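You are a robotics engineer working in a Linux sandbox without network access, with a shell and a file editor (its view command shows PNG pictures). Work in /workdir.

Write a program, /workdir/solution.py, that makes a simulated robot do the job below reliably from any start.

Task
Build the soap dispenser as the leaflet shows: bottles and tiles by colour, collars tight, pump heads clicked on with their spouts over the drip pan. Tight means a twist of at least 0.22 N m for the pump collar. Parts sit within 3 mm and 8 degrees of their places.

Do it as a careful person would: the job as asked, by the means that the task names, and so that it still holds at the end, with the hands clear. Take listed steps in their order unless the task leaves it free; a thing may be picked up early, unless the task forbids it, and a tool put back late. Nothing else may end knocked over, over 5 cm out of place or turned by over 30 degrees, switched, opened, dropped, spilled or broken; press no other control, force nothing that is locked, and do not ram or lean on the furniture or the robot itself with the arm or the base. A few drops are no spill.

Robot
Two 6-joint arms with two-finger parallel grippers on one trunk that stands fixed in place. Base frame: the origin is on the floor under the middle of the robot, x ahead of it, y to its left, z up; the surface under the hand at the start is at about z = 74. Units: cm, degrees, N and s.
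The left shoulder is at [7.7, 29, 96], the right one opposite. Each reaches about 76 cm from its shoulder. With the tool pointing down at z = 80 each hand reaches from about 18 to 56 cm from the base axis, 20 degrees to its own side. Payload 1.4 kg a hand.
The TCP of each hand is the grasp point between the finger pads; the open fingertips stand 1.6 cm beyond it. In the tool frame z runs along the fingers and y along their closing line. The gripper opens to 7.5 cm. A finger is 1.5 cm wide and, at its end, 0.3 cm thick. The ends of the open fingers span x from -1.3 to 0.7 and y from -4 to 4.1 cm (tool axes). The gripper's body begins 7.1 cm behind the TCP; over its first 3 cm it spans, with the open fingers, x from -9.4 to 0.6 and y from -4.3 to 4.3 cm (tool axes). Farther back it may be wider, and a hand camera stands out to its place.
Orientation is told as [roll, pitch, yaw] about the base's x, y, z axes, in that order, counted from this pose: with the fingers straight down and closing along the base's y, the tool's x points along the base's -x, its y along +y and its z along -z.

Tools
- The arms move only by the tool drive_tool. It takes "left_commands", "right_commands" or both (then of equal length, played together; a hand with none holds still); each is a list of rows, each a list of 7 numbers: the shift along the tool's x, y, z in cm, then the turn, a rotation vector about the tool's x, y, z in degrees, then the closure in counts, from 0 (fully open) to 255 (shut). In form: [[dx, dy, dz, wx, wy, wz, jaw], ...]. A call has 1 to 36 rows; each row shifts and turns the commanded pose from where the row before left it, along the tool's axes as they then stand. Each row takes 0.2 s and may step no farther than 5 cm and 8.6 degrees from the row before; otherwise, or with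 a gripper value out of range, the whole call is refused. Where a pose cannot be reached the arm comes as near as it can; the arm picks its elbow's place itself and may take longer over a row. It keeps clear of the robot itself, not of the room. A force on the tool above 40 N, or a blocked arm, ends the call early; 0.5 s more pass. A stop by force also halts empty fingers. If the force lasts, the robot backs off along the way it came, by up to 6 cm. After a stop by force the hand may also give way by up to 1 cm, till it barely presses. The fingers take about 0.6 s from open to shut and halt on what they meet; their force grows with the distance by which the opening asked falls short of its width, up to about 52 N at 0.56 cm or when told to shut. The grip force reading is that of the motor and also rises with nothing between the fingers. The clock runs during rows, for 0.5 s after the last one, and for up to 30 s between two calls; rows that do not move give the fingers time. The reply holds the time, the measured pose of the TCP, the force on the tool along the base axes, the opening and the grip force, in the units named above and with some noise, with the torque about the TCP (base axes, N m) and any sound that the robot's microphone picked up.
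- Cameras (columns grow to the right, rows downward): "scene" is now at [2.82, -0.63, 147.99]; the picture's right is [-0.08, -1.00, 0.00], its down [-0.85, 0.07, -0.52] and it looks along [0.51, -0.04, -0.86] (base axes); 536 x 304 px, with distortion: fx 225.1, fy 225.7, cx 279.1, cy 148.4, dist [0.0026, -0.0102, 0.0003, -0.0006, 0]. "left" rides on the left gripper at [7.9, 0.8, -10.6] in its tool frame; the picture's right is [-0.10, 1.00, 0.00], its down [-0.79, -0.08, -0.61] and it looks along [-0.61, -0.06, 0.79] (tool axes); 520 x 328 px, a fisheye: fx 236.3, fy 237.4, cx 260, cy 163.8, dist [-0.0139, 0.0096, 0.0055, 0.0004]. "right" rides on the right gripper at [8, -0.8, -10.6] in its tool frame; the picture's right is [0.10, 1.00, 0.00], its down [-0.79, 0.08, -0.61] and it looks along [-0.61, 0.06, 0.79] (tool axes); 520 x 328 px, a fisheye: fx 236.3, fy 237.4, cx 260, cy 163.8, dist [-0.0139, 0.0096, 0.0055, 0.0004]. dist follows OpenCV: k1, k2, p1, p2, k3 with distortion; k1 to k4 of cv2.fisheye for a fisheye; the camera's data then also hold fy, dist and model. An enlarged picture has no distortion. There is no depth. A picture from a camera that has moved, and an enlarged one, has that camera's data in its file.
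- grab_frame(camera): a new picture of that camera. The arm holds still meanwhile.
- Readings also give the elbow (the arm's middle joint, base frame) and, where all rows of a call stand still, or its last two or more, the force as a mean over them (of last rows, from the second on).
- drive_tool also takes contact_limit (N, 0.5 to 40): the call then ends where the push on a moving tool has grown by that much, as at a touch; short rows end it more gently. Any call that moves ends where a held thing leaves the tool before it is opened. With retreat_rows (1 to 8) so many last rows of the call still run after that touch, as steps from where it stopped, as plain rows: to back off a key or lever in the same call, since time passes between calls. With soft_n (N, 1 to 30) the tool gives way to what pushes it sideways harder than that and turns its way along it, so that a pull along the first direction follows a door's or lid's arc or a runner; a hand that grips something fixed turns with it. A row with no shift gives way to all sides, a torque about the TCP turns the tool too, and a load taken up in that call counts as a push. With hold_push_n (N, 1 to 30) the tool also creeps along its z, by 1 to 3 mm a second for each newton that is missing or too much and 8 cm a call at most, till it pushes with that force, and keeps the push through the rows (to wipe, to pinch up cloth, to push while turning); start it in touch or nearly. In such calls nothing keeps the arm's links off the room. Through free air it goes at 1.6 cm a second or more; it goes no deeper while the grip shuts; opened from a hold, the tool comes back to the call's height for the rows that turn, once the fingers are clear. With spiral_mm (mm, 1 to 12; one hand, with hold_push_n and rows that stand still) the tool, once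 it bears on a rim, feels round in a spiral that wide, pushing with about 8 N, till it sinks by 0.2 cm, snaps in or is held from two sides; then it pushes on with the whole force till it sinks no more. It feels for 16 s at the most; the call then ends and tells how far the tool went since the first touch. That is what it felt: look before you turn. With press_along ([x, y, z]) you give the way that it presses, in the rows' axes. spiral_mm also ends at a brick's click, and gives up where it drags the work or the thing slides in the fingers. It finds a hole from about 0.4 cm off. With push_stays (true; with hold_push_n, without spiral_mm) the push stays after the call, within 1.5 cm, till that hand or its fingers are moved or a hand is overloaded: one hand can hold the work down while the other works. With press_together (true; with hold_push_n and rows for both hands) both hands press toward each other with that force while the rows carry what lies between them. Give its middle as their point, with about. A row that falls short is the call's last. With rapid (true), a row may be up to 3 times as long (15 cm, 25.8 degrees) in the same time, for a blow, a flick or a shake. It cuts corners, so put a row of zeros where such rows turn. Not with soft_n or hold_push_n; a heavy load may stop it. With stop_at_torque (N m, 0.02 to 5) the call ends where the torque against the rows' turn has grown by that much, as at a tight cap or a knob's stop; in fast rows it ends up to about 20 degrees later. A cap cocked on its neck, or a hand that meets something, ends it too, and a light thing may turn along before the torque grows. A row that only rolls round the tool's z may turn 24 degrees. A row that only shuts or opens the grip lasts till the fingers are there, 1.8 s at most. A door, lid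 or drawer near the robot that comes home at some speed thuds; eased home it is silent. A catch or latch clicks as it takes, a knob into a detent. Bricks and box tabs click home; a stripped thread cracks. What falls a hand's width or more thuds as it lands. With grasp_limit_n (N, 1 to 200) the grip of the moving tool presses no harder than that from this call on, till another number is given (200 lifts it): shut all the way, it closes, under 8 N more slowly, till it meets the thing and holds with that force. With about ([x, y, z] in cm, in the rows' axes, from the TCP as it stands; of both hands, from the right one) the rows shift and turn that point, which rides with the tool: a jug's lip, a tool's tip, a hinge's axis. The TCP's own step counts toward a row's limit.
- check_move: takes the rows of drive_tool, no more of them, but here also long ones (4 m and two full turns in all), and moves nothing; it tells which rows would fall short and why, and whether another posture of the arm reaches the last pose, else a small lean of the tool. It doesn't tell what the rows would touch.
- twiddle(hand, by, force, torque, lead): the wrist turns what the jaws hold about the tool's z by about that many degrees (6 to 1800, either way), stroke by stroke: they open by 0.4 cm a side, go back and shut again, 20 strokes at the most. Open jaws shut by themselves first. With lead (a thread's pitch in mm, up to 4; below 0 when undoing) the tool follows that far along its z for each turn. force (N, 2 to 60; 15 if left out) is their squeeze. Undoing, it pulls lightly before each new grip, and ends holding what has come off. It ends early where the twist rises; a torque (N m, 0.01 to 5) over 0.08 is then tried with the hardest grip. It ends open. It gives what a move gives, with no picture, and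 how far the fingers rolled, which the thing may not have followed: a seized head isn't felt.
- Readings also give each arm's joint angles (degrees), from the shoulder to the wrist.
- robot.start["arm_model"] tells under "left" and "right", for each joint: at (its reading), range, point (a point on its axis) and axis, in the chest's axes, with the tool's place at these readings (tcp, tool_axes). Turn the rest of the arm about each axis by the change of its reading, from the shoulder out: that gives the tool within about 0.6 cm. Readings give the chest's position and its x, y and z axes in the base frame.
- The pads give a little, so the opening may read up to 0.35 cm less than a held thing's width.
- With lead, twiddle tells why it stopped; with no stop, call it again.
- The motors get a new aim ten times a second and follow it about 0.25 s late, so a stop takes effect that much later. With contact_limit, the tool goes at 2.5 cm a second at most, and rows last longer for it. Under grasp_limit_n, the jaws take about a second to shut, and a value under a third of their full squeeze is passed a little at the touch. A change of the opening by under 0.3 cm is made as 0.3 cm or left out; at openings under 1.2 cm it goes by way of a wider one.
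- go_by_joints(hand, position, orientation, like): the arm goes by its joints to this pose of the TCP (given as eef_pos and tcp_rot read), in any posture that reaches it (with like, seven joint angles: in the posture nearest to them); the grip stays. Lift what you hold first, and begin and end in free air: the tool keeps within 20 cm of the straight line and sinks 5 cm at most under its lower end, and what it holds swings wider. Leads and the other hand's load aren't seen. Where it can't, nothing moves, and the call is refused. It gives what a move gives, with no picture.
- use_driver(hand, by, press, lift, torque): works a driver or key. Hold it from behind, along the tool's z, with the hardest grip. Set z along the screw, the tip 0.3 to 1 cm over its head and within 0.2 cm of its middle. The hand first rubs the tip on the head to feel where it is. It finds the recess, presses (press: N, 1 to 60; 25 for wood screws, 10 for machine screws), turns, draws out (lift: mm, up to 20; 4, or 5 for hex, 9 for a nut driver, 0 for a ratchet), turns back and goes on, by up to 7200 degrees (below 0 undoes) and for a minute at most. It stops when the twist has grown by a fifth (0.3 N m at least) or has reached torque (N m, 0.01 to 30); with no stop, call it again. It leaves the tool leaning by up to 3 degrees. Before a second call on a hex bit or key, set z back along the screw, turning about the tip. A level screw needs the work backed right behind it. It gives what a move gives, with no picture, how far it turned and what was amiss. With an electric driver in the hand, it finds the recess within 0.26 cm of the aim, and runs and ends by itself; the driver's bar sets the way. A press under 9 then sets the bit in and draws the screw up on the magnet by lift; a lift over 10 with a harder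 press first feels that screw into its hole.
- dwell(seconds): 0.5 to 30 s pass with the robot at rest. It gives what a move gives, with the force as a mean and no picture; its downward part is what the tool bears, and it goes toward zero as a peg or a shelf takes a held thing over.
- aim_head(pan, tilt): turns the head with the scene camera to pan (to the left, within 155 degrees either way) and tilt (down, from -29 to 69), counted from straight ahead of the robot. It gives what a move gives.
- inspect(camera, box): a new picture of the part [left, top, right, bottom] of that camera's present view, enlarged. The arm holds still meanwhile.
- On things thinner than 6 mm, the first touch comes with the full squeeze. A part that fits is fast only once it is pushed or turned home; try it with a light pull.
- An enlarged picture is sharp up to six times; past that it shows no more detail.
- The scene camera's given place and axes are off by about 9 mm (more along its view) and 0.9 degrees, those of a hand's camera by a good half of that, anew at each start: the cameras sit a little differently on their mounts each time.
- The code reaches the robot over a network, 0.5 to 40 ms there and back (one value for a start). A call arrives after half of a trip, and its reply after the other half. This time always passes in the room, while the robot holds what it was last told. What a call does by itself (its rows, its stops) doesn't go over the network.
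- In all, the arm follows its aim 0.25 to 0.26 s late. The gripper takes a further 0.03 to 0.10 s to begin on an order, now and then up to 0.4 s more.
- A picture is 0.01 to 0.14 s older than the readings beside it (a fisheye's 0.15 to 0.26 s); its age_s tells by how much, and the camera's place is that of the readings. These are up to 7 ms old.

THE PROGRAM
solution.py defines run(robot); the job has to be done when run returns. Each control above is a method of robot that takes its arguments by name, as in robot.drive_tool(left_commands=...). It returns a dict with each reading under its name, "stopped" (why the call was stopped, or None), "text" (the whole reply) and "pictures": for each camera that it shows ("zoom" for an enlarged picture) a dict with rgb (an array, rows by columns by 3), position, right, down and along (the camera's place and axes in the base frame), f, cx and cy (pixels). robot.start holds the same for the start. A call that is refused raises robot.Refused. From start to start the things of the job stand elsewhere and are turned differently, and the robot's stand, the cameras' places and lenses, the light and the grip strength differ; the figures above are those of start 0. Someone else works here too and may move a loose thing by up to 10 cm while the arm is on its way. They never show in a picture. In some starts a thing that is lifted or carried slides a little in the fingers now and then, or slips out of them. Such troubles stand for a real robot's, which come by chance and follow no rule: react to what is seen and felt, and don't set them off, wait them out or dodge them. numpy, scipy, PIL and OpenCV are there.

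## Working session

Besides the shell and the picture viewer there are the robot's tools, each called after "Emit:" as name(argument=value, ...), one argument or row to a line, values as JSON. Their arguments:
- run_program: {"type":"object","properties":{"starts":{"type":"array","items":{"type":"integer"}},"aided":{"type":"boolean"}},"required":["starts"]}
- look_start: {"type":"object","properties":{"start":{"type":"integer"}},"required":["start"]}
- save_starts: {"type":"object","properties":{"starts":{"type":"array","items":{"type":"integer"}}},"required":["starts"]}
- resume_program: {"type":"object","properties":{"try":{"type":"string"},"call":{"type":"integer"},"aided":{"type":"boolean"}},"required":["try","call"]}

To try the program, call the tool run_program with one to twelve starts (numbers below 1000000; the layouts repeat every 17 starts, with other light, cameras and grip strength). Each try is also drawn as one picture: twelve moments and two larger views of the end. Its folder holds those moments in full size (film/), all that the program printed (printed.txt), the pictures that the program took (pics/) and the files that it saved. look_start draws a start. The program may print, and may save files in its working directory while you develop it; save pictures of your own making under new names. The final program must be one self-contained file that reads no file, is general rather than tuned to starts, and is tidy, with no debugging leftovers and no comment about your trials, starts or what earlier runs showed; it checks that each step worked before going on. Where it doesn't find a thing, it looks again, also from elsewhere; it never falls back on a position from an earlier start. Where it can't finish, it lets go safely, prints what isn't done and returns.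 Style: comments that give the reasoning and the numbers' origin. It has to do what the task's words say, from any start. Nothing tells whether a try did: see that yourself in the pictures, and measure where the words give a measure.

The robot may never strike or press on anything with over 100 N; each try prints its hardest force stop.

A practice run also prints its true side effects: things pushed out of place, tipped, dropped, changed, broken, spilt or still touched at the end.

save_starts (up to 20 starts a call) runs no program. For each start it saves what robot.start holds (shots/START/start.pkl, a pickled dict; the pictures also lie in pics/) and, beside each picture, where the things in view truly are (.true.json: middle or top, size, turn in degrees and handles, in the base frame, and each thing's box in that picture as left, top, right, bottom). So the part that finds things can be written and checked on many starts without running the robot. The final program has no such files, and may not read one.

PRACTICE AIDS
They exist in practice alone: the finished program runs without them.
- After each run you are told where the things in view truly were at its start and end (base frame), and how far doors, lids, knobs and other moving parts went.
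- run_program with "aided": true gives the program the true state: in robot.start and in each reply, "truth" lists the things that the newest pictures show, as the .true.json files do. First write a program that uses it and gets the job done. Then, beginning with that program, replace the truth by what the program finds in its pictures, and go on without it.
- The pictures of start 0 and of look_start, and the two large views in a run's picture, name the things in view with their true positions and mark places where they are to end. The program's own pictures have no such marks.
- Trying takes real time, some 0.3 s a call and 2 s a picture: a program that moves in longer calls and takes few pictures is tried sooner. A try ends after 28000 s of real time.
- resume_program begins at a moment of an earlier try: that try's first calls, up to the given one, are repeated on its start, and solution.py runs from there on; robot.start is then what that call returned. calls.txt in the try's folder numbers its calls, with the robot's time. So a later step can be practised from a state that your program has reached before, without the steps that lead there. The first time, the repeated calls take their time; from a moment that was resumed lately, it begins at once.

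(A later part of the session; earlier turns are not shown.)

```bash
cd /workdir && cat src/{geo,vision,model,parts}.py | grep -v '#DBG'
```

```text
import itertools
import math

import cv2
import numpy as np
from scipy.spatial import ConvexHull
from scipy.spatial.transform import Rotation


# ----------------------------------------------------------------------------
# Poses (4 x 4 matrices; cm and degrees) and the arm's joints
# ----------------------------------------------------------------------------

DOWN = np.diag([-1.0, 1.0, -1.0])  # the tool's axes at roll, pitch and yaw 0


def rot(vector):
    """Rotation matrix of a rotation vector."""
    return cv2.Rodrigues(np.radians(np.asarray(vector, float)).reshape(3, 1))[0]


def rotvec(R):
    """Rotation vector of a rotation matrix (or of a stack of them)."""
    w = np.stack([R[..., 2, 1] - R[..., 1, 2], R[..., 0, 2] - R[..., 2, 0], R[..., 1, 0] - R[..., 0, 1]], -1)
    sine = np.linalg.norm(w, axis=-1) + 1e-12
    return w * (np.degrees(np.arctan2(sine, np.trace(R, axis1=-2, axis2=-1) - 1)) / sine)[..., None]


def rpy(roll, pitch, yaw):
    return rot([0, 0, yaw]) @ rot([0, pitch, 0]) @ rot([roll, 0, 0])


def pose(p=(0, 0, 0), R=None):
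    T = np.eye(4)
    T[:3, 3] = p
    if R is not None:
        T[:3, :3] = R
    return T


def twist(delta):
    """The pose of a shift and a rotation vector, given as six numbers."""
    return pose(delta[:3], rot(delta[3:]))


def untwist(T):
    return np.concatenate([T[..., :3, 3], rotvec(T[..., :3, :3])], -1)


def lever(arm):
    """Turns a small motion about one point into the same motion about a point arm farther on."""
    A = np.eye(6)
    A[:3, 3:] = np.radians(np.cross(np.eye(3), arm)).T
    return A


def spin(yaw):
    return pose(R=rot([0, 0, yaw]))


def up(height):
    return pose((0, 0, height))


inv = np.linalg.inv


def apply(T, points):
    return np.asarray(points, float) @ T[:3, :3].T + T[:3, 3]


def tool(p, yaw=0.0, tilt=0.0):
    """A tool pose with a level closing line; tilt swings the fingers from down toward ahead."""
    return pose(p, rpy(0, -tilt, yaw) @ DOWN)


def between(A, B, share):
    """The pose that share of the way from A to B."""
    return pose(A[:3, 3] + share * (B[:3, 3] - A[:3, 3]),
                A[:3, :3] @ rot(share * rotvec(A[:3, :3].T @ B[:3, :3])))


def apart(A, B):
    """Distance and angle between two poses."""
    return np.linalg.norm(A[:3, 3] - B[:3, 3]), np.linalg.norm(rotvec(A[:3, :3].T @ B[:3, :3]))


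def offset(T, goal):
    """The shift and the turn, in the base's axes, by which T misses goal."""
    return np.r_[T[:3, 3] - goal[:3, 3], rotvec(T[:3, :3] @ goal[:3, :3].T)]


def yaw_of(T):
    return math.degrees(math.atan2(T[1, 0] - T[0, 1], T[0, 0] + T[1, 1]))


def lean_of(T):
    return math.degrees(math.acos(min(1.0, T[2, 2])))


class Chain:
    """The six joints of an arm. Every method takes one posture or a stack of them."""
    JOINTS = [0, 1, 3, 4, 5, 6]  # the third of the seven readings is a joint that this arm lacks

    def __init__(self, model, chest):
        at, self.range, point, axis = (np.array(model[key], float)[self.JOINTS]
                                       for key in ('at', 'range', 'point', 'axis'))
        self.at, self.point = at, apply(chest, point)
        self.axis = axis @ chest[:3, :3].T / np.linalg.norm(axis, axis=1)[:, None]
        self.skew = np.array([np.cross(np.eye(3), a) for a in self.axis])
        u, _, vt = np.linalg.svd(np.array(model['tool_axes'], float).T)
        self.home = chest @ pose(model['tcp'], u @ vt)

    def frames(self, q):
        """The tool's pose, a point on each joint's axis, and those axes."""
        angles = np.radians(q - self.at)[..., None, None]
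        turns = np.eye(3) + np.sin(angles) * self.skew + (1 - np.cos(angles)) * (self.skew @ self.skew)
        links = np.zeros((*turns.shape[:-2], 4, 4))
        links[..., :3, :3], links[..., 3, 3] = turns, 1
        links[..., :3, 3] = self.point - (turns @ self.point[..., None])[..., 0]
        for j in range(1, 6):
            links[..., j, :, :] = links[..., j - 1, :, :] @ links[..., j, :, :]
        points, axes = ((links[..., :3, :3] @ v[..., None])[..., 0] for v in (self.point, self.axis))
        return links[..., 5, :, :] @ self.home, points + links[..., :3, 3], axes

    def fk(self, q):
        return self.frames(q)[0]

    def jacobian(self, q):
        """The tool's pose, and its shift and turn (base axes) per degree of each joint."""
        T, points, axes = self.frames(q)
        shifts = np.radians(np.cross(axes, T[..., None, :3, 3] - points))
        return T, np.concatenate([shifts, axes], -1).swapaxes(-1, -2)

    def ik(self, T, q=None, limits=None):
        """The posture within limits that comes nearest to T (from q, or from a middling one), and its miss."""
        low, high = self.range.T if limits is None else limits
        if q is None:
            sense = self.axis[0, 2]  # the two arms count their first and last joints opposite ways
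            bearing = np.degrees(np.arctan2(T[..., 1, 3] - self.point[0, 1], T[..., 0, 3] - self.point[0, 0]))
            yaw = np.degrees(np.arctan2(-T[..., 0, 1], T[..., 1, 1]))
            q = np.broadcast_to([0, 40, 70, 40, 90, 0.0], (*T.shape[:-2], 6)).copy()
            q[..., 0] = sense * bearing
            q[..., 5] = sense * np.clip((bearing - yaw + 180) % 360 - 180, -110, 110)
        weight = np.array([1, 1, 1, 0.3, 0.3, 0.3])  # a degree counts as 3 mm
        for _ in range(20):
            q = np.clip(q, low, high)
            F, J = self.jacobian(q)
            e = weight * np.concatenate([T[..., :3, 3] - F[..., :3, 3],
                                         rotvec(T[..., :3, :3] @ F[..., :3, :3].swapaxes(-1, -2))], -1)
            miss = np.linalg.norm(e, axis=-1)
            if miss.max() < 1e-3:
                break
            Jt = J.swapaxes(-1, -2) * weight
            pull = (Jt @ e[..., None])[..., 0]
            Jt *= np.where(pull < 0, q > low, q < high)[..., None]  # a joint at its limit leaves the work to the others
            dq = np.linalg.solve(Jt @ Jt.swapaxes(-1, -2) + 2e-4 * np.eye(6), Jt @ e[..., None])[..., 0]
            q = q + dq * np.minimum(1, 20 / (np.abs(dq).max(-1, keepdims=True) + 1e-9))
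        return np.clip(q, low, high), miss


# ----------------------------------------------------------------------------
# Seeing: solids are projected into pictures and moved until their outlines fit
# ----------------------------------------------------------------------------

# Typical colours (RGB). Only ratios across an edge are used, so exposure and colour cast drop
# out. None stands for a look that cannot be foretold (mirrors, holes, the room).
PAINTS = dict(other=None, chrome=None, mat=(140, 102, 74), table=(165, 158, 136),
              marble=(190, 188, 180), dark=(56, 56, 58), green=(55, 150, 80), pink=(225, 135, 175),
              orange=(230, 130, 48), white=(205, 205, 205), wood=(205, 172, 110),
              steel=(165, 165, 165))
COLOURS = ('green', 'pink', 'orange')
PAINT = {name: i for i, name in enumerate(PAINTS)}
# How much a surface's brightness and its two colour ratios vary with shading (logarithms).
SHADING = np.array([0.35, 0.09, 0.09])


def tint(rgb):
    """Brightness, red/green and blue/green as logarithms; the 12 calms the grain in the dark."""
    c = np.log(np.asarray(rgb, np.float32) + 12)
    return np.stack([c.mean(-1), c[..., 0] - c[..., 1], c[..., 2] - c[..., 1]], -1)


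TINTS = np.array([tint(c) if c else [np.nan] * 3 for c in PAINTS.values()])


class Solid:
    """A convex solid, with points spread along its edges. A mute one only hides things."""

    def __init__(self, corners, paint, mute=False, spacing=0.25):
        self.corners = np.asarray(corners, float)
        self.paint, self.mute = PAINT[paint], mute
        hull = ConvexHull(self.corners)
        faces = hull.equations
        self.planes = np.unique(faces.round(6), axis=0)
        self.box = np.array(list(itertools.product(*zip(self.corners.min(0), self.corners.max(0)))))
        self.middle = self.box.mean(0)
        self.radius = np.linalg.norm(self.corners - self.middle, axis=1).max()
        f, k = np.nonzero(hull.neighbors > np.arange(len(faces))[:, None])
        g = hull.neighbors[f, k]
        bent = (faces[f, :3] * faces[g, :3]).sum(1) < 0.99999
        f, g, k = f[bent], g[bent], k[bent]
        a, b = hull.simplices[f, (k + 1) % 3], hull.simplices[f, (k + 2) % 3]
        length = np.linalg.norm(self.corners[b] - self.corners[a], axis=1)
        count = np.maximum(1, (length / spacing).round().astype(int))
        edge = np.repeat(np.arange(len(a)), count)
        self.share = (np.concatenate([np.arange(n) for n in count]) + 0.5) / count[edge]
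        self.ends = a[edge], b[edge]
        step = self.corners[b[edge]] - self.corners[a[edge]]
        self.points = self.corners[a[edge]] + self.share[:, None] * step
        self.tangents = step / length[edge, None]
        self.lengths = (length / count)[edge]
        self.normals = faces[f[edge], :3], faces[g[edge], :3]
        self.sharp = (self.normals[0] * self.normals[1]).sum(1) < 0.6

    def hit(self, eye, rays):
        """How far along each unit ray the solid is met (inf for a miss)."""
        depth = np.full(len(rays), np.inf)
        to = self.middle - eye
        near = np.nonzero(to @ to - np.maximum(rays @ to, 0) ** 2 < self.radius ** 2)[0]
        if len(near):
            slope = rays[near] @ self.planes[:, :3].T
            slope[np.abs(slope) < 1e-9] = 1e-9
            t = -(self.planes[:, :3] @ eye + self.planes[:, 3]) / slope
            enter = np.where(slope < 0, t, -np.inf).max(1)
            leave = np.where(slope > 0, t, np.inf).min(1)
            depth[near] = np.where((enter < leave) & (enter > 0), enter, np.inf)
        return depth

    def distance(self, points):
        """How far the points lie outside the solid (somewhat more off its edges)."""
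        return (points @ self.planes[:, :3].T + self.planes[:, 3]).max(-1)


def clearance(points, bodies, enough=2.0):
    """For each set of points (sets x points x 3): its distance from the bodies, up to enough."""
    flat = points.reshape(-1, 3)
    gap = np.full(len(flat), enough)
    for solids, T in bodies:
        corners = apply(T, np.vstack([s.box for s in solids]))
        near = np.nonzero(((flat > corners.min(0) - enough) & (flat < corners.max(0) + enough)).all(1))[0]
        local = apply(inv(T), flat[near])
        for s in solids if len(near) else ():
            close = ((local > s.box[0] - enough) & (local < s.box[-1] + enough)).all(1)
            gap[near[close]] = np.minimum(gap[near[close]], s.distance(local[close]))
    return gap.reshape(points.shape[:-1]).min(-1)


def cast(bodies, eye, rays):
    """Distance to, paint of and number of the first body (solids, pose) along each ray."""
    depth = np.full(len(rays), np.inf)
    paint, owner = np.zeros(len(rays), int), np.full(len(rays), -1)
    for n, (solids, T) in enumerate(bodies):
        local_eye, local_rays = apply(inv(T), eye), rays @ T[:3, :3]
        for solid in solids:
            d = solid.hit(local_eye, local_rays)
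            first = d < depth
            depth[first], paint[first], owner[first] = d[first], solid.paint, n
    return depth, paint, owner


class View:
    """A picture with its lens; T is the camera's pose (x right, y down, z along the view)."""

    def __init__(self, picture, T=None):
        self.rgb = np.ascontiguousarray(picture['rgb'])
        self.image = cv2.GaussianBlur(self.rgb.astype(np.float32), (0, 0), 0.7)
        u, _, vt = np.linalg.svd(np.array([picture[k] for k in ('right', 'down', 'along')], float).T)
        self.T = pose(picture['position'], u @ vt) if T is None else T
        self.focal = np.array([picture['f'], picture.get('fy', picture['f'])], float)
        self.centre = np.array([picture['cx'], picture['cy']], float) - 0.5  # to pixel middles
        self.fisheye = picture.get('model') == 'fisheye'
        self.dist = np.array(picture.get('dist', np.zeros(5)), float)
        self.size = np.array(self.rgb.shape[1::-1])

    def project(self, points):
        P = apply(inv(self.T), points)
        k = self.dist
        if self.fisheye:
            r = np.hypot(P[..., 0], P[..., 1]) + 1e-9
            t = np.arctan2(r, P[..., 2])
            t = t * (1 + t ** 2 * (k[0] + t ** 2 * (k[1] + t ** 2 * (k[2] + t ** 2 * k[3]))))
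            return P[..., :2] * (t / r)[..., None] * self.focal + self.centre
        x, y = np.moveaxis(P[..., :2] / np.maximum(P[..., 2:], 1e-3), -1, 0)
        r2 = np.minimum(x * x + y * y, 2.5)
        gain = 1 + r2 * (k[0] + r2 * (k[1] + r2 * k[4]))
        xy = np.stack([x * gain + 2 * k[2] * x * y + k[3] * (r2 + 2 * x * x),
                       y * gain + 2 * k[3] * x * y + k[2] * (r2 + 2 * y * y)], -1)
        return xy * self.focal + self.centre

    def rays(self, pixels):
        """Unit directions (base frame) through pixels."""
        xy = (np.asarray(pixels, float).reshape(-1, 2) - self.centre) / self.focal
        k = self.dist
        if self.fisheye:
            t = bent = np.linalg.norm(xy, axis=1) + 1e-9
            for _ in range(8):
                t = bent / (1 + t ** 2 * (k[0] + t ** 2 * (k[1] + t ** 2 * (k[2] + t ** 2 * k[3]))))
            d = np.c_[xy * (np.sin(t) / bent)[:, None], np.cos(t)]
        else:
            if k.any():
                xy = cv2.undistortPoints(xy[:, None], np.eye(3), k)[:, 0]
            d = np.c_[xy, np.ones(len(xy))]
        return (d / np.linalg.norm(d, axis=1)[:, None]) @ self.T[:3, :3].T

    def shows(self, pixels, margin=3):
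        inside = ((pixels > margin) & (pixels < self.size - 1 - margin)).all(-1)
        if self.fisheye:  # the picture is black outside a circle as wide as itself
            inside &= np.linalg.norm(pixels - self.centre, axis=-1) < self.size[0] / 2 - 12
        return inside


def outline(view, bodies, others, creases=False, gap=5.0, whole=False):
    """The points, about gap pixels apart, at which the bodies should show an edge in the view:
    their rims, and on request the creases between two faces and what lies off the picture."""
    eye, parts = view.T[:3, 3], []
    for n, (solids, T) in enumerate(bodies):
        local_eye = apply(inv(T), eye)
        for s in solids:
            if s.mute:
                continue
            sight = s.points - local_eye
            a, b = ((normal * sight).sum(1) for normal in s.normals)
            crease = creases & s.sharp & (a < 0) & (b < 0)
            k = np.nonzero((a * b < 0) | crease)[0]
            out = s.normals[0][k] * np.abs(b[k, None]) - s.normals[1][k] * (a * np.sign(b))[k, None]
            parts.append(np.c_[apply(T, s.points[k]), s.tangents[k] @ T[:3, :3].T, out @ T[:3, :3].T,
                               s.lengths[k], np.tile([s.paint, n], (len(k), 1)), crease[k]])
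    rows = np.vstack(parts)
    rows = rows[view.shows(view.project(rows[:, :3])) | whole]
    P, out = rows[:, :3], rows[:, 6:9] / np.linalg.norm(rows[:, 6:9], axis=1)[:, None]
    uv = view.project(P)
< truncated lines 333-472 >
...    where = np.clip(np.rint(pool.astype(np.float32) @ J.T) + reach + 1, 0, 2 * reach + 2)
            score = blurred[np.arange(len(J)), where.astype(int)].mean(1)
            score -= self.caution * np.einsum('ij,jk,ik->i', pool, self.firmness, pool)
            best = pool[np.argsort(-score)[:40]]
            vary = np.linalg.cholesky(np.linalg.inv(3 * self.firmness + 3 * stiffness / width ** 2))
            pool = np.repeat(best, tries // 80, axis=0)
            pool = np.vstack([best, pool + rng.standard_normal(pool.shape) @ vary.T])
        return [np.zeros(6), *best[[0, 3, 10, 25, 39]]]

    def settle(self, J, marks, offsets, step, widths):
        """Least squares on the likeliest edge near each point, with ever less tolerance."""
        rows = np.arange(len(J))
        for width in widths:
            miss = offsets - (J @ step)[:, None]
            likely = marks / (1 + (miss / (1.5 * width)) ** 2) ** 2
            pick = likely.argmax(1)
            w = likely[rows, pick]
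            scale = 1 / self.PIXEL_ERROR ** 2
            cov = np.linalg.inv(self.firmness + scale * (J.T * w) @ J)
            step = cov @ (scale * (J.T * w) @ offsets[rows, pick] - self.firmness @ self.delta)
        total = self.delta + step
        clarity = (marks * (np.abs(offsets - (J @ step)[:, None]) < 1.5)).max(1)
        return w.mean() - self.caution * total @ self.firmness @ total, step, cov, clarity


# ----------------------------------------------------------------------------
# The kit's shapes (cm), measured in enlarged pictures from many sides
# ----------------------------------------------------------------------------

def block(lo, hi, paint, **more):
    return Solid([(x, y, z) for x in (lo[0], hi[0]) for y in (lo[1], hi[1]) for z in (lo[2], hi[2])],
                 paint, **more)


def lathe(profile, paint, at=(0, 0), sides=36, **more):
    """An upright round solid through the given (radius, height) pairs."""
    turns = np.arange(sides) * 2 * np.pi / sides
    return Solid([(at[0] + r * math.cos(t), at[1] + r * math.sin(t), z) for r, z in profile for t in turns],
                 paint, **more)


def rod(a, b, radius, paint):
    """A round bar between two points of the x-z plane."""
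    a, b = np.array(a, float), np.array(b, float)
    up = np.cross((b - a) / np.linalg.norm(b - a), [0, 1, 0])
    return Solid([p + radius * (math.cos(t) * up + [0, math.sin(t), 0])
                  for p in (a, b) for t in np.arange(16) * np.pi / 8], paint)


def rounded(lo, hi, radius, paint):
    """A block with rounded edges."""
    q = np.radians([0, 30, 60, 90])
    octant = [(math.cos(a) * math.cos(b), math.sin(a) * math.cos(b), math.sin(b)) for a in q for b in q[:3]]
    middle, half = (np.array(hi) + lo) / 2, (np.array(hi) - lo) / 2
    return Solid([middle + np.array([i, j, k]) * (half - radius + radius * np.array(d))
                  for d in octant + [(0, 0, 1)] for i in (-1, 1) for j in (-1, 1) for k in (-1, 1)], paint)


def hole(radius, z, y=0.0):
    """A hole in a level face. Only its rim counts, as anything may show through it."""
    return lathe([(radius, z - 0.01), (radius, z + 0.01)], 'other', (0, y))


def board(low, high, **more):
    """The leaflet between two heights. It is an A3 sheet that leans back by 30 degrees."""
    return Solid([(z * math.tan(math.radians(30)) + x, y, z) for z in (low, high) for x in (0, 0.3)
                  for y in (21.1, -21.1)], 'white', spacing=0.6, **more)


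def fence(x, y, half_x, half_y, wall, height, lead):
    """Four dark walls on the base round a rectangle, with a lead-in along their inner top edge."""
    top = BASE_TOP + height
    section = [(0, BASE_TOP), (wall, BASE_TOP), (wall, top), (lead, top), (0, top - 2 * lead)]
    walls = []
    for s in (-1, 1):
        walls.append([(x + s * (half_x + d), y + e * (half_y + wall), z) for d, z in section for e in (-1, 1)])
        walls.append([(x + e * (half_x + wall), y + s * (half_y + d), z) for d, z in section for e in (-1, 1)])
    return [Solid(corners, 'dark') for corners in walls]


# The kit's frame: origin on the mat under the middle socket, x to the back, y to the left.
BASE_TOP, PITCH, SLOT_X, PAN_X, POST_Y = 1.55, 6.6, -3.8, -7.1, 10.4
SOCKET_Y = (PITCH, 0.0, -PITCH)
MAT_THICKNESS, MAT_LO, MAT_HI = 0.9, (-24.7, -38.7), (7.7, 38.2)
SHOULDER, BOTTLE_TOP = 8.0, 10.6
RACK_TOP, RACK_HOLES = 10.6, (5.5, 0.0, -5.5)

BASE = [rounded((-9.7, -11.62, 0), (3.35, 11.62, BASE_TOP), 0.33, 'marble'),
        *fence(PAN_X, 0, 1.68, 9.08, 0.3, 0.38, 0.1),
        *(wall for y in SOCKET_Y for wall in fence(0, y, 2.35, 2.35, 0.4, 1.4, 0.125)),
        *(wall for y in SOCKET_Y for wall in fence(SLOT_X, y, 0.3, 2.25, 0.3, 0.8, 0.1)),
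        *(lathe([(0.39, BASE_TOP), (0.39, 10.6), (0.24, 10.75)], 'chrome', (0, y), 20)
          for y in (POST_Y, -POST_Y))]
MAT = [block((*MAT_LO, -MAT_THICKNESS), (*MAT_HI, 0), 'mat', spacing=0.6),
       block((-28, -62, -3), (35, 62, -MAT_THICKNESS), 'table', mute=True, spacing=50)]
RACK = [block((-1.55, -9, RACK_TOP - 0.6), (1.55, 9, RACK_TOP), 'wood'),
        *(block((-1.55, y - 0.39, 0), (1.55, y + 0.39, RACK_TOP - 0.6), 'wood') for y in (8.61, -8.61))]
LEAFLET = [board(0, 12), board(12, 32, mute=True)]
YOKE_STAND = [block((-2.15, y - 0.37, -0.9), (2.15, y + 0.37, 0), 'wood', mute=True) for y in (-7.45, 7.45)]
TILE_STAND = [block((x - 0.2, -1.5, 0), (x + 0.2, 1.5, 0.7), 'wood') for x in (-0.6, 0.6)]

# Each part's frame has its origin under its middle and stands as the part does when built in.
# The insert's origin is under its flange; the head's is under its hub, the spout along -x.
DOT = {c: [lathe([(1.2, 0), (1.2, 0.01)], c)] for c in COLOURS}
TILE = {c: [block((-0.25, -2.2, 0), (0.25, 2.2, 2.97), c, spacing=0.12)] for c in COLOURS}
BOTTLE = {c: [rounded((-2.29, -2.29, 0), (2.29, 2.29, SHOULDER - 0.03), 0.5, c),
              lathe([(1.24, SHOULDER - 0.03), (1.24, BOTTLE_TOP - 0.03)], c, spacing=0.12)] for c in COLOURS}
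# The pan's walls mirror the mat, so only its rim can be relied on.
PAN = [block((-1.6, -9, 1.47), (1.6, 9, 1.5), 'steel'), block((-1.59, -8.99, 0), (1.59, 8.99, 1.47), 'other', mute=True)]
YOKE = [block((-2.1, -11.4, 0), (2.1, 11.4, 0.8), 'dark'), *(hole(1.4, 0.8, y) for y in SOCKET_Y),
        *(hole(0.525, 0.8, y) for y in (POST_Y, -POST_Y))]
INSERT = [lathe([(0.08, -9.85), (0.21, -9.55), (0.21, -3.75)], 'white', sides=16),
          lathe([(0.21, -3.75), (0.75, -2.8), (0.75, 0)], 'white', spacing=0.12),
          lathe([(1.17, 0), (1.17, 0.2)], 'white'),
          lathe([(0.6, 0.2), (0.6, 1.6)], 'white', spacing=0.1),
          lathe([(0.35, 1.6), (0.35, 2.95), (0.27, 3.05)], 'white', sides=20, spacing=0.1)]
COLLAR = [lathe([(1.645, 0), (1.645, 1.95), (1.62, 2)], 'chrome', sides=64, spacing=0.12),
          hole(0.66, 2), hole(1.3, 0)]
HEAD = [lathe([(1.15, 0), (1.15, 1.7), (1.0, 1.85)], 'dark', sides=48, spacing=0.12),
        rod((-1, 0, 1.3), (-4.52, 0, 1.3), 0.285, 'dark'),
        rod((-4.52, 0, 1.3), (-5.18, 0, 0.81), 0.285, 'dark')]


# The hand, in the tool's frame. A finger's sections: z, x of its slanted edge, and the y of its
# inner and outer face counted from its pad.
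SECTIONS = [(1.42, -0.6, 0, 0.28), (-1.24, -2.85, 0.06, 0.77), (-3.35, -4.63, 0.2, 1.64), (-5.2, -7.5, 0.4, 2.5)]
FINGERS = [[Solid([(x, side * y, z) for z, back, inner, outer in SECTIONS[k:k + 2]
                   for x in (0.63, back) for y in (inner, outer)], 'dark', spacing=0.15) for k in range(3)]
           + [block((-9.4, min(side * 0.4, side * 3), -6.6), (0.8, max(side * 0.4, side * 3), -5.0), 'dark', mute=True)]
           for side in (1, -1)]
PALM = [block((-9.4, -4.6, -8.9), (0.9, 4.6, -5.9), 'dark', mute=True)]
WRIST = [lathe([(2.9, -15), (2.9, -8.9)], 'dark', (-4.4, 0), 12, spacing=1.5),
         block((-10, -4.5, -24), (2, 4.5, -15), 'dark', spacing=1.5),
         block((-1.5, -0.9, -12.5), (7, 0.9, -11.3), 'dark', spacing=1.0)]
CAMERA = block((-1.3, -1.3, -2.4), (1.3, 1.3, 0.1), 'dark', spacing=0.8)  # in the camera's own frame
# Points over the hand's surface, too dense for a post to slip between them.
FINGER_SKIN = np.array([(x, y, z) for z in np.arange(1.55, -6.7, -0.5)
                        for back, inner, outer in [[np.interp(-z, -np.array(SECTIONS)[:, 0], column)
                                                    for column in np.array(SECTIONS)[:, 1:].T]]
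                        for x in np.linspace(back, 0.63, int((1.8 - back) / 0.6))
                        for y in ((inner, (inner + outer) / 2, outer) if x == back else (outer,))])
BODY_SKIN = np.vstack([[(x, y, -5.9 if abs(y) < 2 else -5.0) for x in np.linspace(-9.4, 0.9, 18) for y in np.linspace(-4.6, 4.6, 16)],
                       PALM[0].points[::4], *(s.points for s in WRIST)])
PAD = np.array([0, 0, 0.7])  # the point between the pads that is put on a part's grip point
PLATE = [block((-10, -46.5, 80), (16.3, 46.5, 84.5), 'other', mute=True, spacing=50)]  # it carries the arms


def finger_skin(opening):
    return np.vstack([FINGER_SKIN * (1, side, 1) + (0, side * opening / 2, 0) for side in (1, -1)])


# ----------------------------------------------------------------------------
# The parts: how each may lie, how it is gripped and how it goes in
# ----------------------------------------------------------------------------

class Rest:
    """A way to lie on level ground: turned by turn, with the point at that height over the ground.
    Within half of period either way it looks different from each side. stand is what holds it up."""

    def __init__(self, period, turn=(0, 0, 0), point=(0, 0, 0), height=0.0, stand=(), leaning=False):
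        self.pose = up(height) @ pose(R=rot(turn)) @ pose(-np.array(point, float))
        self.period, self.stand, self.leaning = period, list(stand), leaning

    def yaws(self, step):
        return np.arange(0, max(self.period, 1), step) - self.period / 2


class Kind:
    """shapes: solids by colour. rests: how it lies as laid out; tumbles: how else, after a fall.
    grips: (point, tool's yaws, width, reluctance) in the part's frame. turns: the yaws in which it
    may be built in. entry: how far it goes down into its seat; caught: the height over its seat under
    which it is past every rim. squeeze: the grip in N. spare: its solids that the shutting fingers
    must not brush. leans: by how much it may be tipped back as it goes in, to lengthen the arm's reach."""
    TILTS = (-135, -120, -105, -90, -75, -60, -50, -40, -30, -15, 0, 10, 20, 28, 35, 42, 48, 54, 60, 75, 90, 105, 120, 135)

    def __init__(self, name, shapes, rests, tumbles, grips, turns, entry, caught, squeeze=30, spare=(), leans=(0,)):
        self.name, self.shapes, self.rests, self.tumbles = name, shapes, rests, tumbles
        self.turns, self.leans, self.entry, self.caught, self.squeeze = turns, leans, entry, caught, squeeze
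        grasps = [(tool(point, yaw, tilt) @ pose(-PAD), width, cost)
                  for point, yaws, width, cost in grips for yaw in yaws for tilt in self.TILTS]
        if spare:
            grasps = [(T, width, cost) for T, width, cost in grasps
                      if clearance(apply(T, finger_skin(width))[None], [(spare, np.eye(4))])[0] > 0.2]
        self.grasps, self.widths, self.reluctance = map(np.array, zip(*grasps))


ROUND, SQUARE = tuple(range(0, 360, 15)), (0, 90, 180, 270)
# The fingertips end about 1 cm under a grip point, which sets the grip points' least heights. Long
# parts are best taken on the camera's side of their middle, so that it sees their near end.
TILES = Kind('tile', TILE, [Rest(180, stand=TILE_STAND)], [Rest(180), Rest(180, (0, 90, 0), (0, 0, 1.5), 0.25)],
             [((0, 0, 2.45), (0, 180), 4.4, 0), ((0, 0, 2.45), (90, 270), 0.5, 6),
              *(((x, 0, 2.4), (0, 180), 4.4, 15 + 10 * abs(x)) for x in (-0.9, -0.7, 0.7, 0.9))], (0,), 0.8, 0.35)
PANS = Kind('drip pan', {None: PAN}, [Rest(180)], [],
            [((0, -side * y, z), (side * 90,), 3.2, cost) for side in (1, -1)
             for y, z, cost in ((2.5, 1.6, 0), (0, 1.6, 2), (5, 1.6, 2), (-3, 1.6, 5), (1, 1.9, 10))], (0, 180), 0.4, 0.2)
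BOTTLES = Kind('bottle', BOTTLE, [Rest(90), Rest(360, (0, 90, 0), (0, 0, 5), 2.29),
                                  *(Rest(360, turn, leaning=True) for turn in ((15, 0, 0), (11, 11, 0)))], [],
               [((0, 0, 9.5), ROUND, 2.5, 0), ((0, 0, 6.2), SQUARE, 4.6, 3), ((0, 0, 4.6), SQUARE, 4.6, 4)], SQUARE, 1.4, 0.4)
YOKES = Kind('yoke', {None: YOKE}, [Rest(180, height=0.9, stand=YOKE_STAND)], [Rest(180)],
             [((0, -side * y, 1.15), (side * 90,), 4.2, cost) for y, cost in ((3.3, 0), (0, 1), (6.6, 2))
              for side in (1, -1)], (0, 180), BOTTLE_TOP - SHOULDER, 0.55, squeeze=45, leans=(0, 5))
INSERTS = Kind('pump insert', {None: INSERT}, [], [Rest(360, (0, 84.3, 0), (0, 0, -3.4), 0.83)],
               [((0, 0, 1.5), ROUND, 1.2, 0)], ROUND, 9.85, 0.5)
COLLARS = Kind('collar', {None: COLLAR}, [Rest(0)], [Rest(360, (0, 90, 0), (0, 0, 1), 1.65), Rest(0, (0, 180, 0), height=2)],
               [((0, 0, z), ROUND, 3.3, cost) for z, cost in ((1.45, 0), (0.9, 6), (2, 8))], ROUND, 3.8, 0.35)
HEADS = Kind('pump head', {None: HEAD}, [Rest(360)],
             [Rest(360, (0, 180, 0), height=1.85), *(Rest(360, (side * 90, 0, 0), (0, 0, 0.9), 1.15) for side in (1, -1))],
             [((0, 0, z), (yaw, yaw + 180), 2.3, (yaw / 50) ** 2 + cost) for yaw in range(-40, 41, 10)
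              for z, cost in ((1.35, 0), (0.8, 6), (1.95, 8))], (0,), 1.0, 0.75, squeeze=45, spare=HEAD[1:])


class Part:
    def __init__(self, kind, colour=None, T=None):
        self.kind, self.colour, self.solids = kind, colour, kind.shapes[colour]
        self.name = f'{colour} {kind.name}' if colour else kind.name
        self.T = T  # None while it has not been found
        self.last = None  # the pose in which it was lost
        self.built = self.fallen = False
        self.doubtful = False  # whether it takes a close look to tell how it lies
        self.refusals = 0  # how often it was put in and then seen not to sit
        self.gape = 1.6  # how much wider than the part the fingers open to take it
        self.turns = kind.turns
        corners = np.vstack([s.box for s in self.solids])
        self.middle, self.top = (corners.min(0) + corners.max(0)) / 2, corners[:, 2].max()
        self.size = max(4.5, 1.1 * np.linalg.norm(corners - self.middle, axis=1).max())
        self.keyed = 0 if kind in (INSERTS, COLLARS, HEADS) else corners[:, 1].max()  # the lever of a wrong yaw
        self.points = np.vstack([s.points[::6] for s in self.solids])

    def lose(self, T):
        """Notes that it has fallen from T, and may now lie in any way."""
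        self.last, self.T, self.fallen = T, None, True

    @property
    def body(self):
        return self.solids, self.T

    @property
    def draw(self):
        """How far it has to be lifted to come free."""
        return self.kind.entry + 0.5 if self.kind is INSERTS and lean_of(self.T) < 30 else 1.5
```

```bash
cd /workdir && sed -n 170,318p src/vision.py
```

```text
    rows = np.vstack(parts)
    rows = rows[view.shows(view.project(rows[:, :3])) | whole]
    P, out = rows[:, :3], rows[:, 6:9] / np.linalg.norm(rows[:, 6:9], axis=1)[:, None]
    uv = view.project(P)
    along = (view.project(P + 0.01 * rows[:, 3:6]) - uv) / 0.01
    span = np.linalg.norm(along, axis=1) + 1e-9
    across = np.c_[along[:, 1], -along[:, 0]] / span[:, None]
    across *= np.sign(((view.project(P + 0.01 * out) - uv) * across).sum(1))[:, None]
    # Thin the points out where they crowd in the picture.
    run = np.floor(np.cumsum(np.minimum(span * rows[:, 9] / gap, 1)))
    keep = np.diff(run, prepend=0) > 0
    rows, uv, across = rows[keep], uv[keep], across[keep]
    n = len(rows)
    if n:
        probes = np.vstack([uv - 0.3 * across, uv - 2 * across, uv + 0.7 * across, uv + 2.5 * across])
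        depth, paint, owner = (a.reshape(4, n) for a in cast(bodies + others, eye, view.rays(probes)))
        distance = np.linalg.norm(rows[:, :3] - eye, axis=1)
        own = rows[:, 10].astype(int)
        rim = (paint[2] != own) & (depth[2] > distance - 0.25)
        crease = (owner[2] == rows[:, 11]) & (np.abs(depth[[0, 2]] - distance).max(0) < 0.15)
        keep = ((paint[0] == own) & (paint[1] == own) & (owner[0] == rows[:, 11]) & (paint[2] == paint[3])
                & (depth[0] > distance - 0.6) & np.where(rows[:, 12] > 0, crease, rim))
        rows, uv, across, beyond = rows[keep], uv[keep], across[keep], paint[2][keep]
    else:
        beyond = np.zeros(0, int)
    return dict(points=rows[:, :3], uv=uv, across=across, paint=rows[:, 10].astype(int),
                beyond=beyond, body=rows[:, 11].astype(int), crease=rows[:, 12] > 0)


def edge_marks(view, edges, reach):
    """For each outline point and each pixel step across it (-reach..reach): how well the picture
    shows the expected edge there (0..1), and that edge's exact offset."""
    steps = np.arange(-reach - 3, reach + 4, dtype=np.float32)
    line = edges['uv'][:, None] + steps[:, None] * edges['across'][:, None]
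    side = edges['across'][:, None, ::-1] * [1, -1]
    colour = sum(cv2.remap(view.image, (line + k * side).astype(np.float32), None, cv2.INTER_LINEAR,
                           borderMode=cv2.BORDER_REPLICATE) for k in (-1.5, 0, 1.5)) / 3
    slope = np.linalg.norm(colour[:, 2:] - colour[:, :-2], axis=2)
    before, here, after = slope[:, 1:-3], slope[:, 2:-2], slope[:, 3:-1]
    peak = (here >= before) & (here > after) & view.shows(line[:, 3:-3])
    offset = steps[3:-3] + np.clip(0.5 * (after - before) / (2 * here - before - after + 1e-6), -0.5, 0.5)
    tints = tint(colour)
    inner, outer = tints[:, 1:-5], tints[:, 5:-1]
    expected = TINTS[edges['beyond']] - TINTS[edges['paint']]
    contrast = ((expected / SHADING) ** 2).sum(1)
    known = np.nan_to_num(contrast) > 2
    weights = np.nan_to_num(expected / SHADING ** 2 / np.maximum(contrast, 1e-6)[:, None])
    right_way = np.clip((((outer - inner) * weights[:, None]).sum(2) - 0.1) / 0.35, 0, 1)
    # The inner side should have about the solid's own colour, whatever lies beyond it.
    unlike = np.linalg.norm((np.array([inner, outer]) - TINTS[edges['paint']][:, None]) / [1.3, 0.4, 0.4], axis=3)
    like = np.clip(2 - 1.2 * np.nan_to_num(unlike), 0.15, 1)
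    marks = np.clip((here - 4) / 14, 0, 1) * like[0] * np.where(known[:, None], right_way, 0.7)
    # A crease is a fainter step between two shades of the solid's colour.
    crease = edges['crease']
    marks[crease] = (0.8 * np.clip((here - 2) / 6, 0, 1) * like[0] * like[1])[crease]
    # A vivid solid is told by its hue alone (1 for its own, 0 for grey), which light and shade hardly
    # change. Gloss can pale a face to 0.2, so a rim also has to have the background's hue beyond it.
    vivid = np.isin(edges['paint'], [PAINT[c] for c in COLOURS])
    hue = TINTS[edges['paint'][vivid], None, 1:]
    inside, outside, background = ((x[vivid, :, 1:] * hue).sum(2) / (hue ** 2).sum(2)
                                   for x in (inner, outer, TINTS[edges['beyond'], None]))
    rim = (np.clip((inside - outside - 0.08) / 0.17, 0, 1) * np.clip((inside - 0.1) / 0.2, 0, 1) * np.clip((0.85 - outside) / 0.2, 0, 1)
           * np.clip((np.nan_to_num(background, nan=0.15) + 0.5 - outside) / 0.35, 0.3, 1))
    fold = np.clip((np.minimum(inside, outside) - 0.05) / 0.15, 0, 1) * np.clip((np.maximum(inside, outside) - 0.4) / 0.2, 0, 1)
    marks[vivid] = np.clip((here[vivid] - 2) / 8, 0, 1) * np.where(crease[vivid, None], 0.9 * fold, rim)
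    return peak * marks, offset


def nudge(delta, pivot):
    """The motion by delta (cm, degrees) in the frame pivot, as a transform of the base frame."""
    return pivot @ twist(delta) @ inv(pivot)


def sensitivity(view, edges, pivot):
    """Pixels that each outline point moves across its edge per unit of nudge."""
    return np.stack([((view.project(apply(nudge(0.01 * unit, pivot), edges['points'])) - edges['uv'])
                      * edges['across']).sum(1) / 0.01 for unit in np.eye(6)], 1)


def spread(sigma):
    return np.diag(np.asarray(sigma, float) ** 2)


class Fit:
    """Moves bodies as one until their outlines lie on the views' edges.

    prior is the covariance of that motion in the frame pivot. Results: motion; cov; support, the
    share of the expected rim that is there; weakest, that share among the edges that fix the worst
    fixed sideways shift (a long thing's ends); shown, the points that should be in view;
    count, those that were found; score, to compare fits.
    """
    PIXEL_ERROR = 2.0  # an edge is good to half a pixel, but the 16 or so points along it err alike

    def __init__(self, views, bodies, others, pivot, prior, small=False, rounds=3, tries=3000):
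        # A small part needs its creases too, as a glossy face can look like the background.
        self.caution = 0.008 if small else 0.004
        self.pivot, self.delta, self.cov = pivot, np.zeros(6), prior
        self.support = self.weakest = self.count = self.score = 0
        self.firmness = np.linalg.inv(prior + 1e-10 * np.eye(6))
        for n in range(rounds):
            moved = [(solids, self.motion @ T) for solids, T in bodies]
            seen = [(v, outline(v, moved, others, small)) for v in views]
            self.seen = seen = [(v, e) for v, e in seen if len(e['uv'])]
            self.shown = sum(len(e['uv']) for _, e in seen)
            if self.shown < 8:
                self.score, self.cov = 0, prior
                return
            J = np.vstack([sensitivity(v, e, self.motion @ pivot) for v, e in seen])
            scatter = np.percentile(np.sqrt(np.einsum('ij,jk,ik->i', J, prior, J)), 85)
            reach = int(np.clip(3 * scatter + 3, 5, (60, 12, 5)[min(n, 2)]))
            marks, offsets = (np.vstack(x) for x in zip(*(edge_marks(v, e, reach) for v, e in seen)))
            starts = self.search(J, marks, prior, tries) if n == 0 else [np.zeros(6)]
            widths = (3, 2, 1.4, 1, 1) if n < 2 else (1.2, 1, 0.8, 0.8)
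            best = max((self.settle(J, marks, offsets, step, widths) for step in starts),
                       key=lambda result: result[0])
            self.score, step, self.cov, clarity = best
            self.found = clarity > 0.2
            self.clarity, self.J = clarity, J  #DBG
            self.delta = self.delta + step
        rim = ~np.concatenate([e['crease'] for _, e in seen])
        self.support, self.count = self.found[rim].sum() / max(rim.sum(), 1), int(self.found.sum())
        expected, there = (rows.T @ rows + np.eye(2) for rows in (J[rim, :2], J[rim & (clarity > 0.27), :2]))
        self.weakest = np.linalg.eigvals(np.linalg.solve(expected, there)).real.min()

    @property
    def motion(self):
        return nudge(self.delta, self.pivot)

    def search(self, J, marks, prior, tries):
        """Good starting motions: random ones are scored, and the best are varied ever less."""
        rng = np.random.default_rng(0)
        some = rng.permutation(len(J))[:300]
        J, marks = J[some].astype(np.float32), marks[some].astype(np.float32)
        reach = marks.shape[1] // 2
        root = np.linalg.cholesky(prior + 1e-10 * np.eye(6))
        # Later rounds vary each direction by about the same number of pixels.
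        stiffness = J.T @ J / len(J)
        pool = np.vstack([np.zeros(6), rng.standard_normal((tries, 6)) @ root.T])
        for width in (max(reach / 8, 2.5), max(reach / 14, 2), 2, 1.5):
            blurred = np.zeros((len(J), 2 * reach + 3), np.float32)
            for k in range(-int(2 * width), int(2 * width) + 1):
                lo, hi = max(0, k), 2 * reach + 1 + min(0, k)
                part = blurred[:, 1 + lo:1 + hi]
                np.maximum(part, marks[:, lo - k:hi - k] * math.exp(-0.5 * (k / width) ** 2), out=part)
            where = np.clip(np.rint(pool.astype(np.float32) @ J.T) + reach + 1, 0, 2 * reach + 2)
            score = blurred[np.arange(len(J)), where.astype(int)].mean(1)
            score -= self.caution * np.einsum('ij,jk,ik->i', pool, self.firmness, pool)
            best = pool[np.argsort(-score)[:40]]
            vary = np.linalg.cholesky(np.linalg.inv(3 * self.firmness + 3 * stiffness / width ** 2))
```

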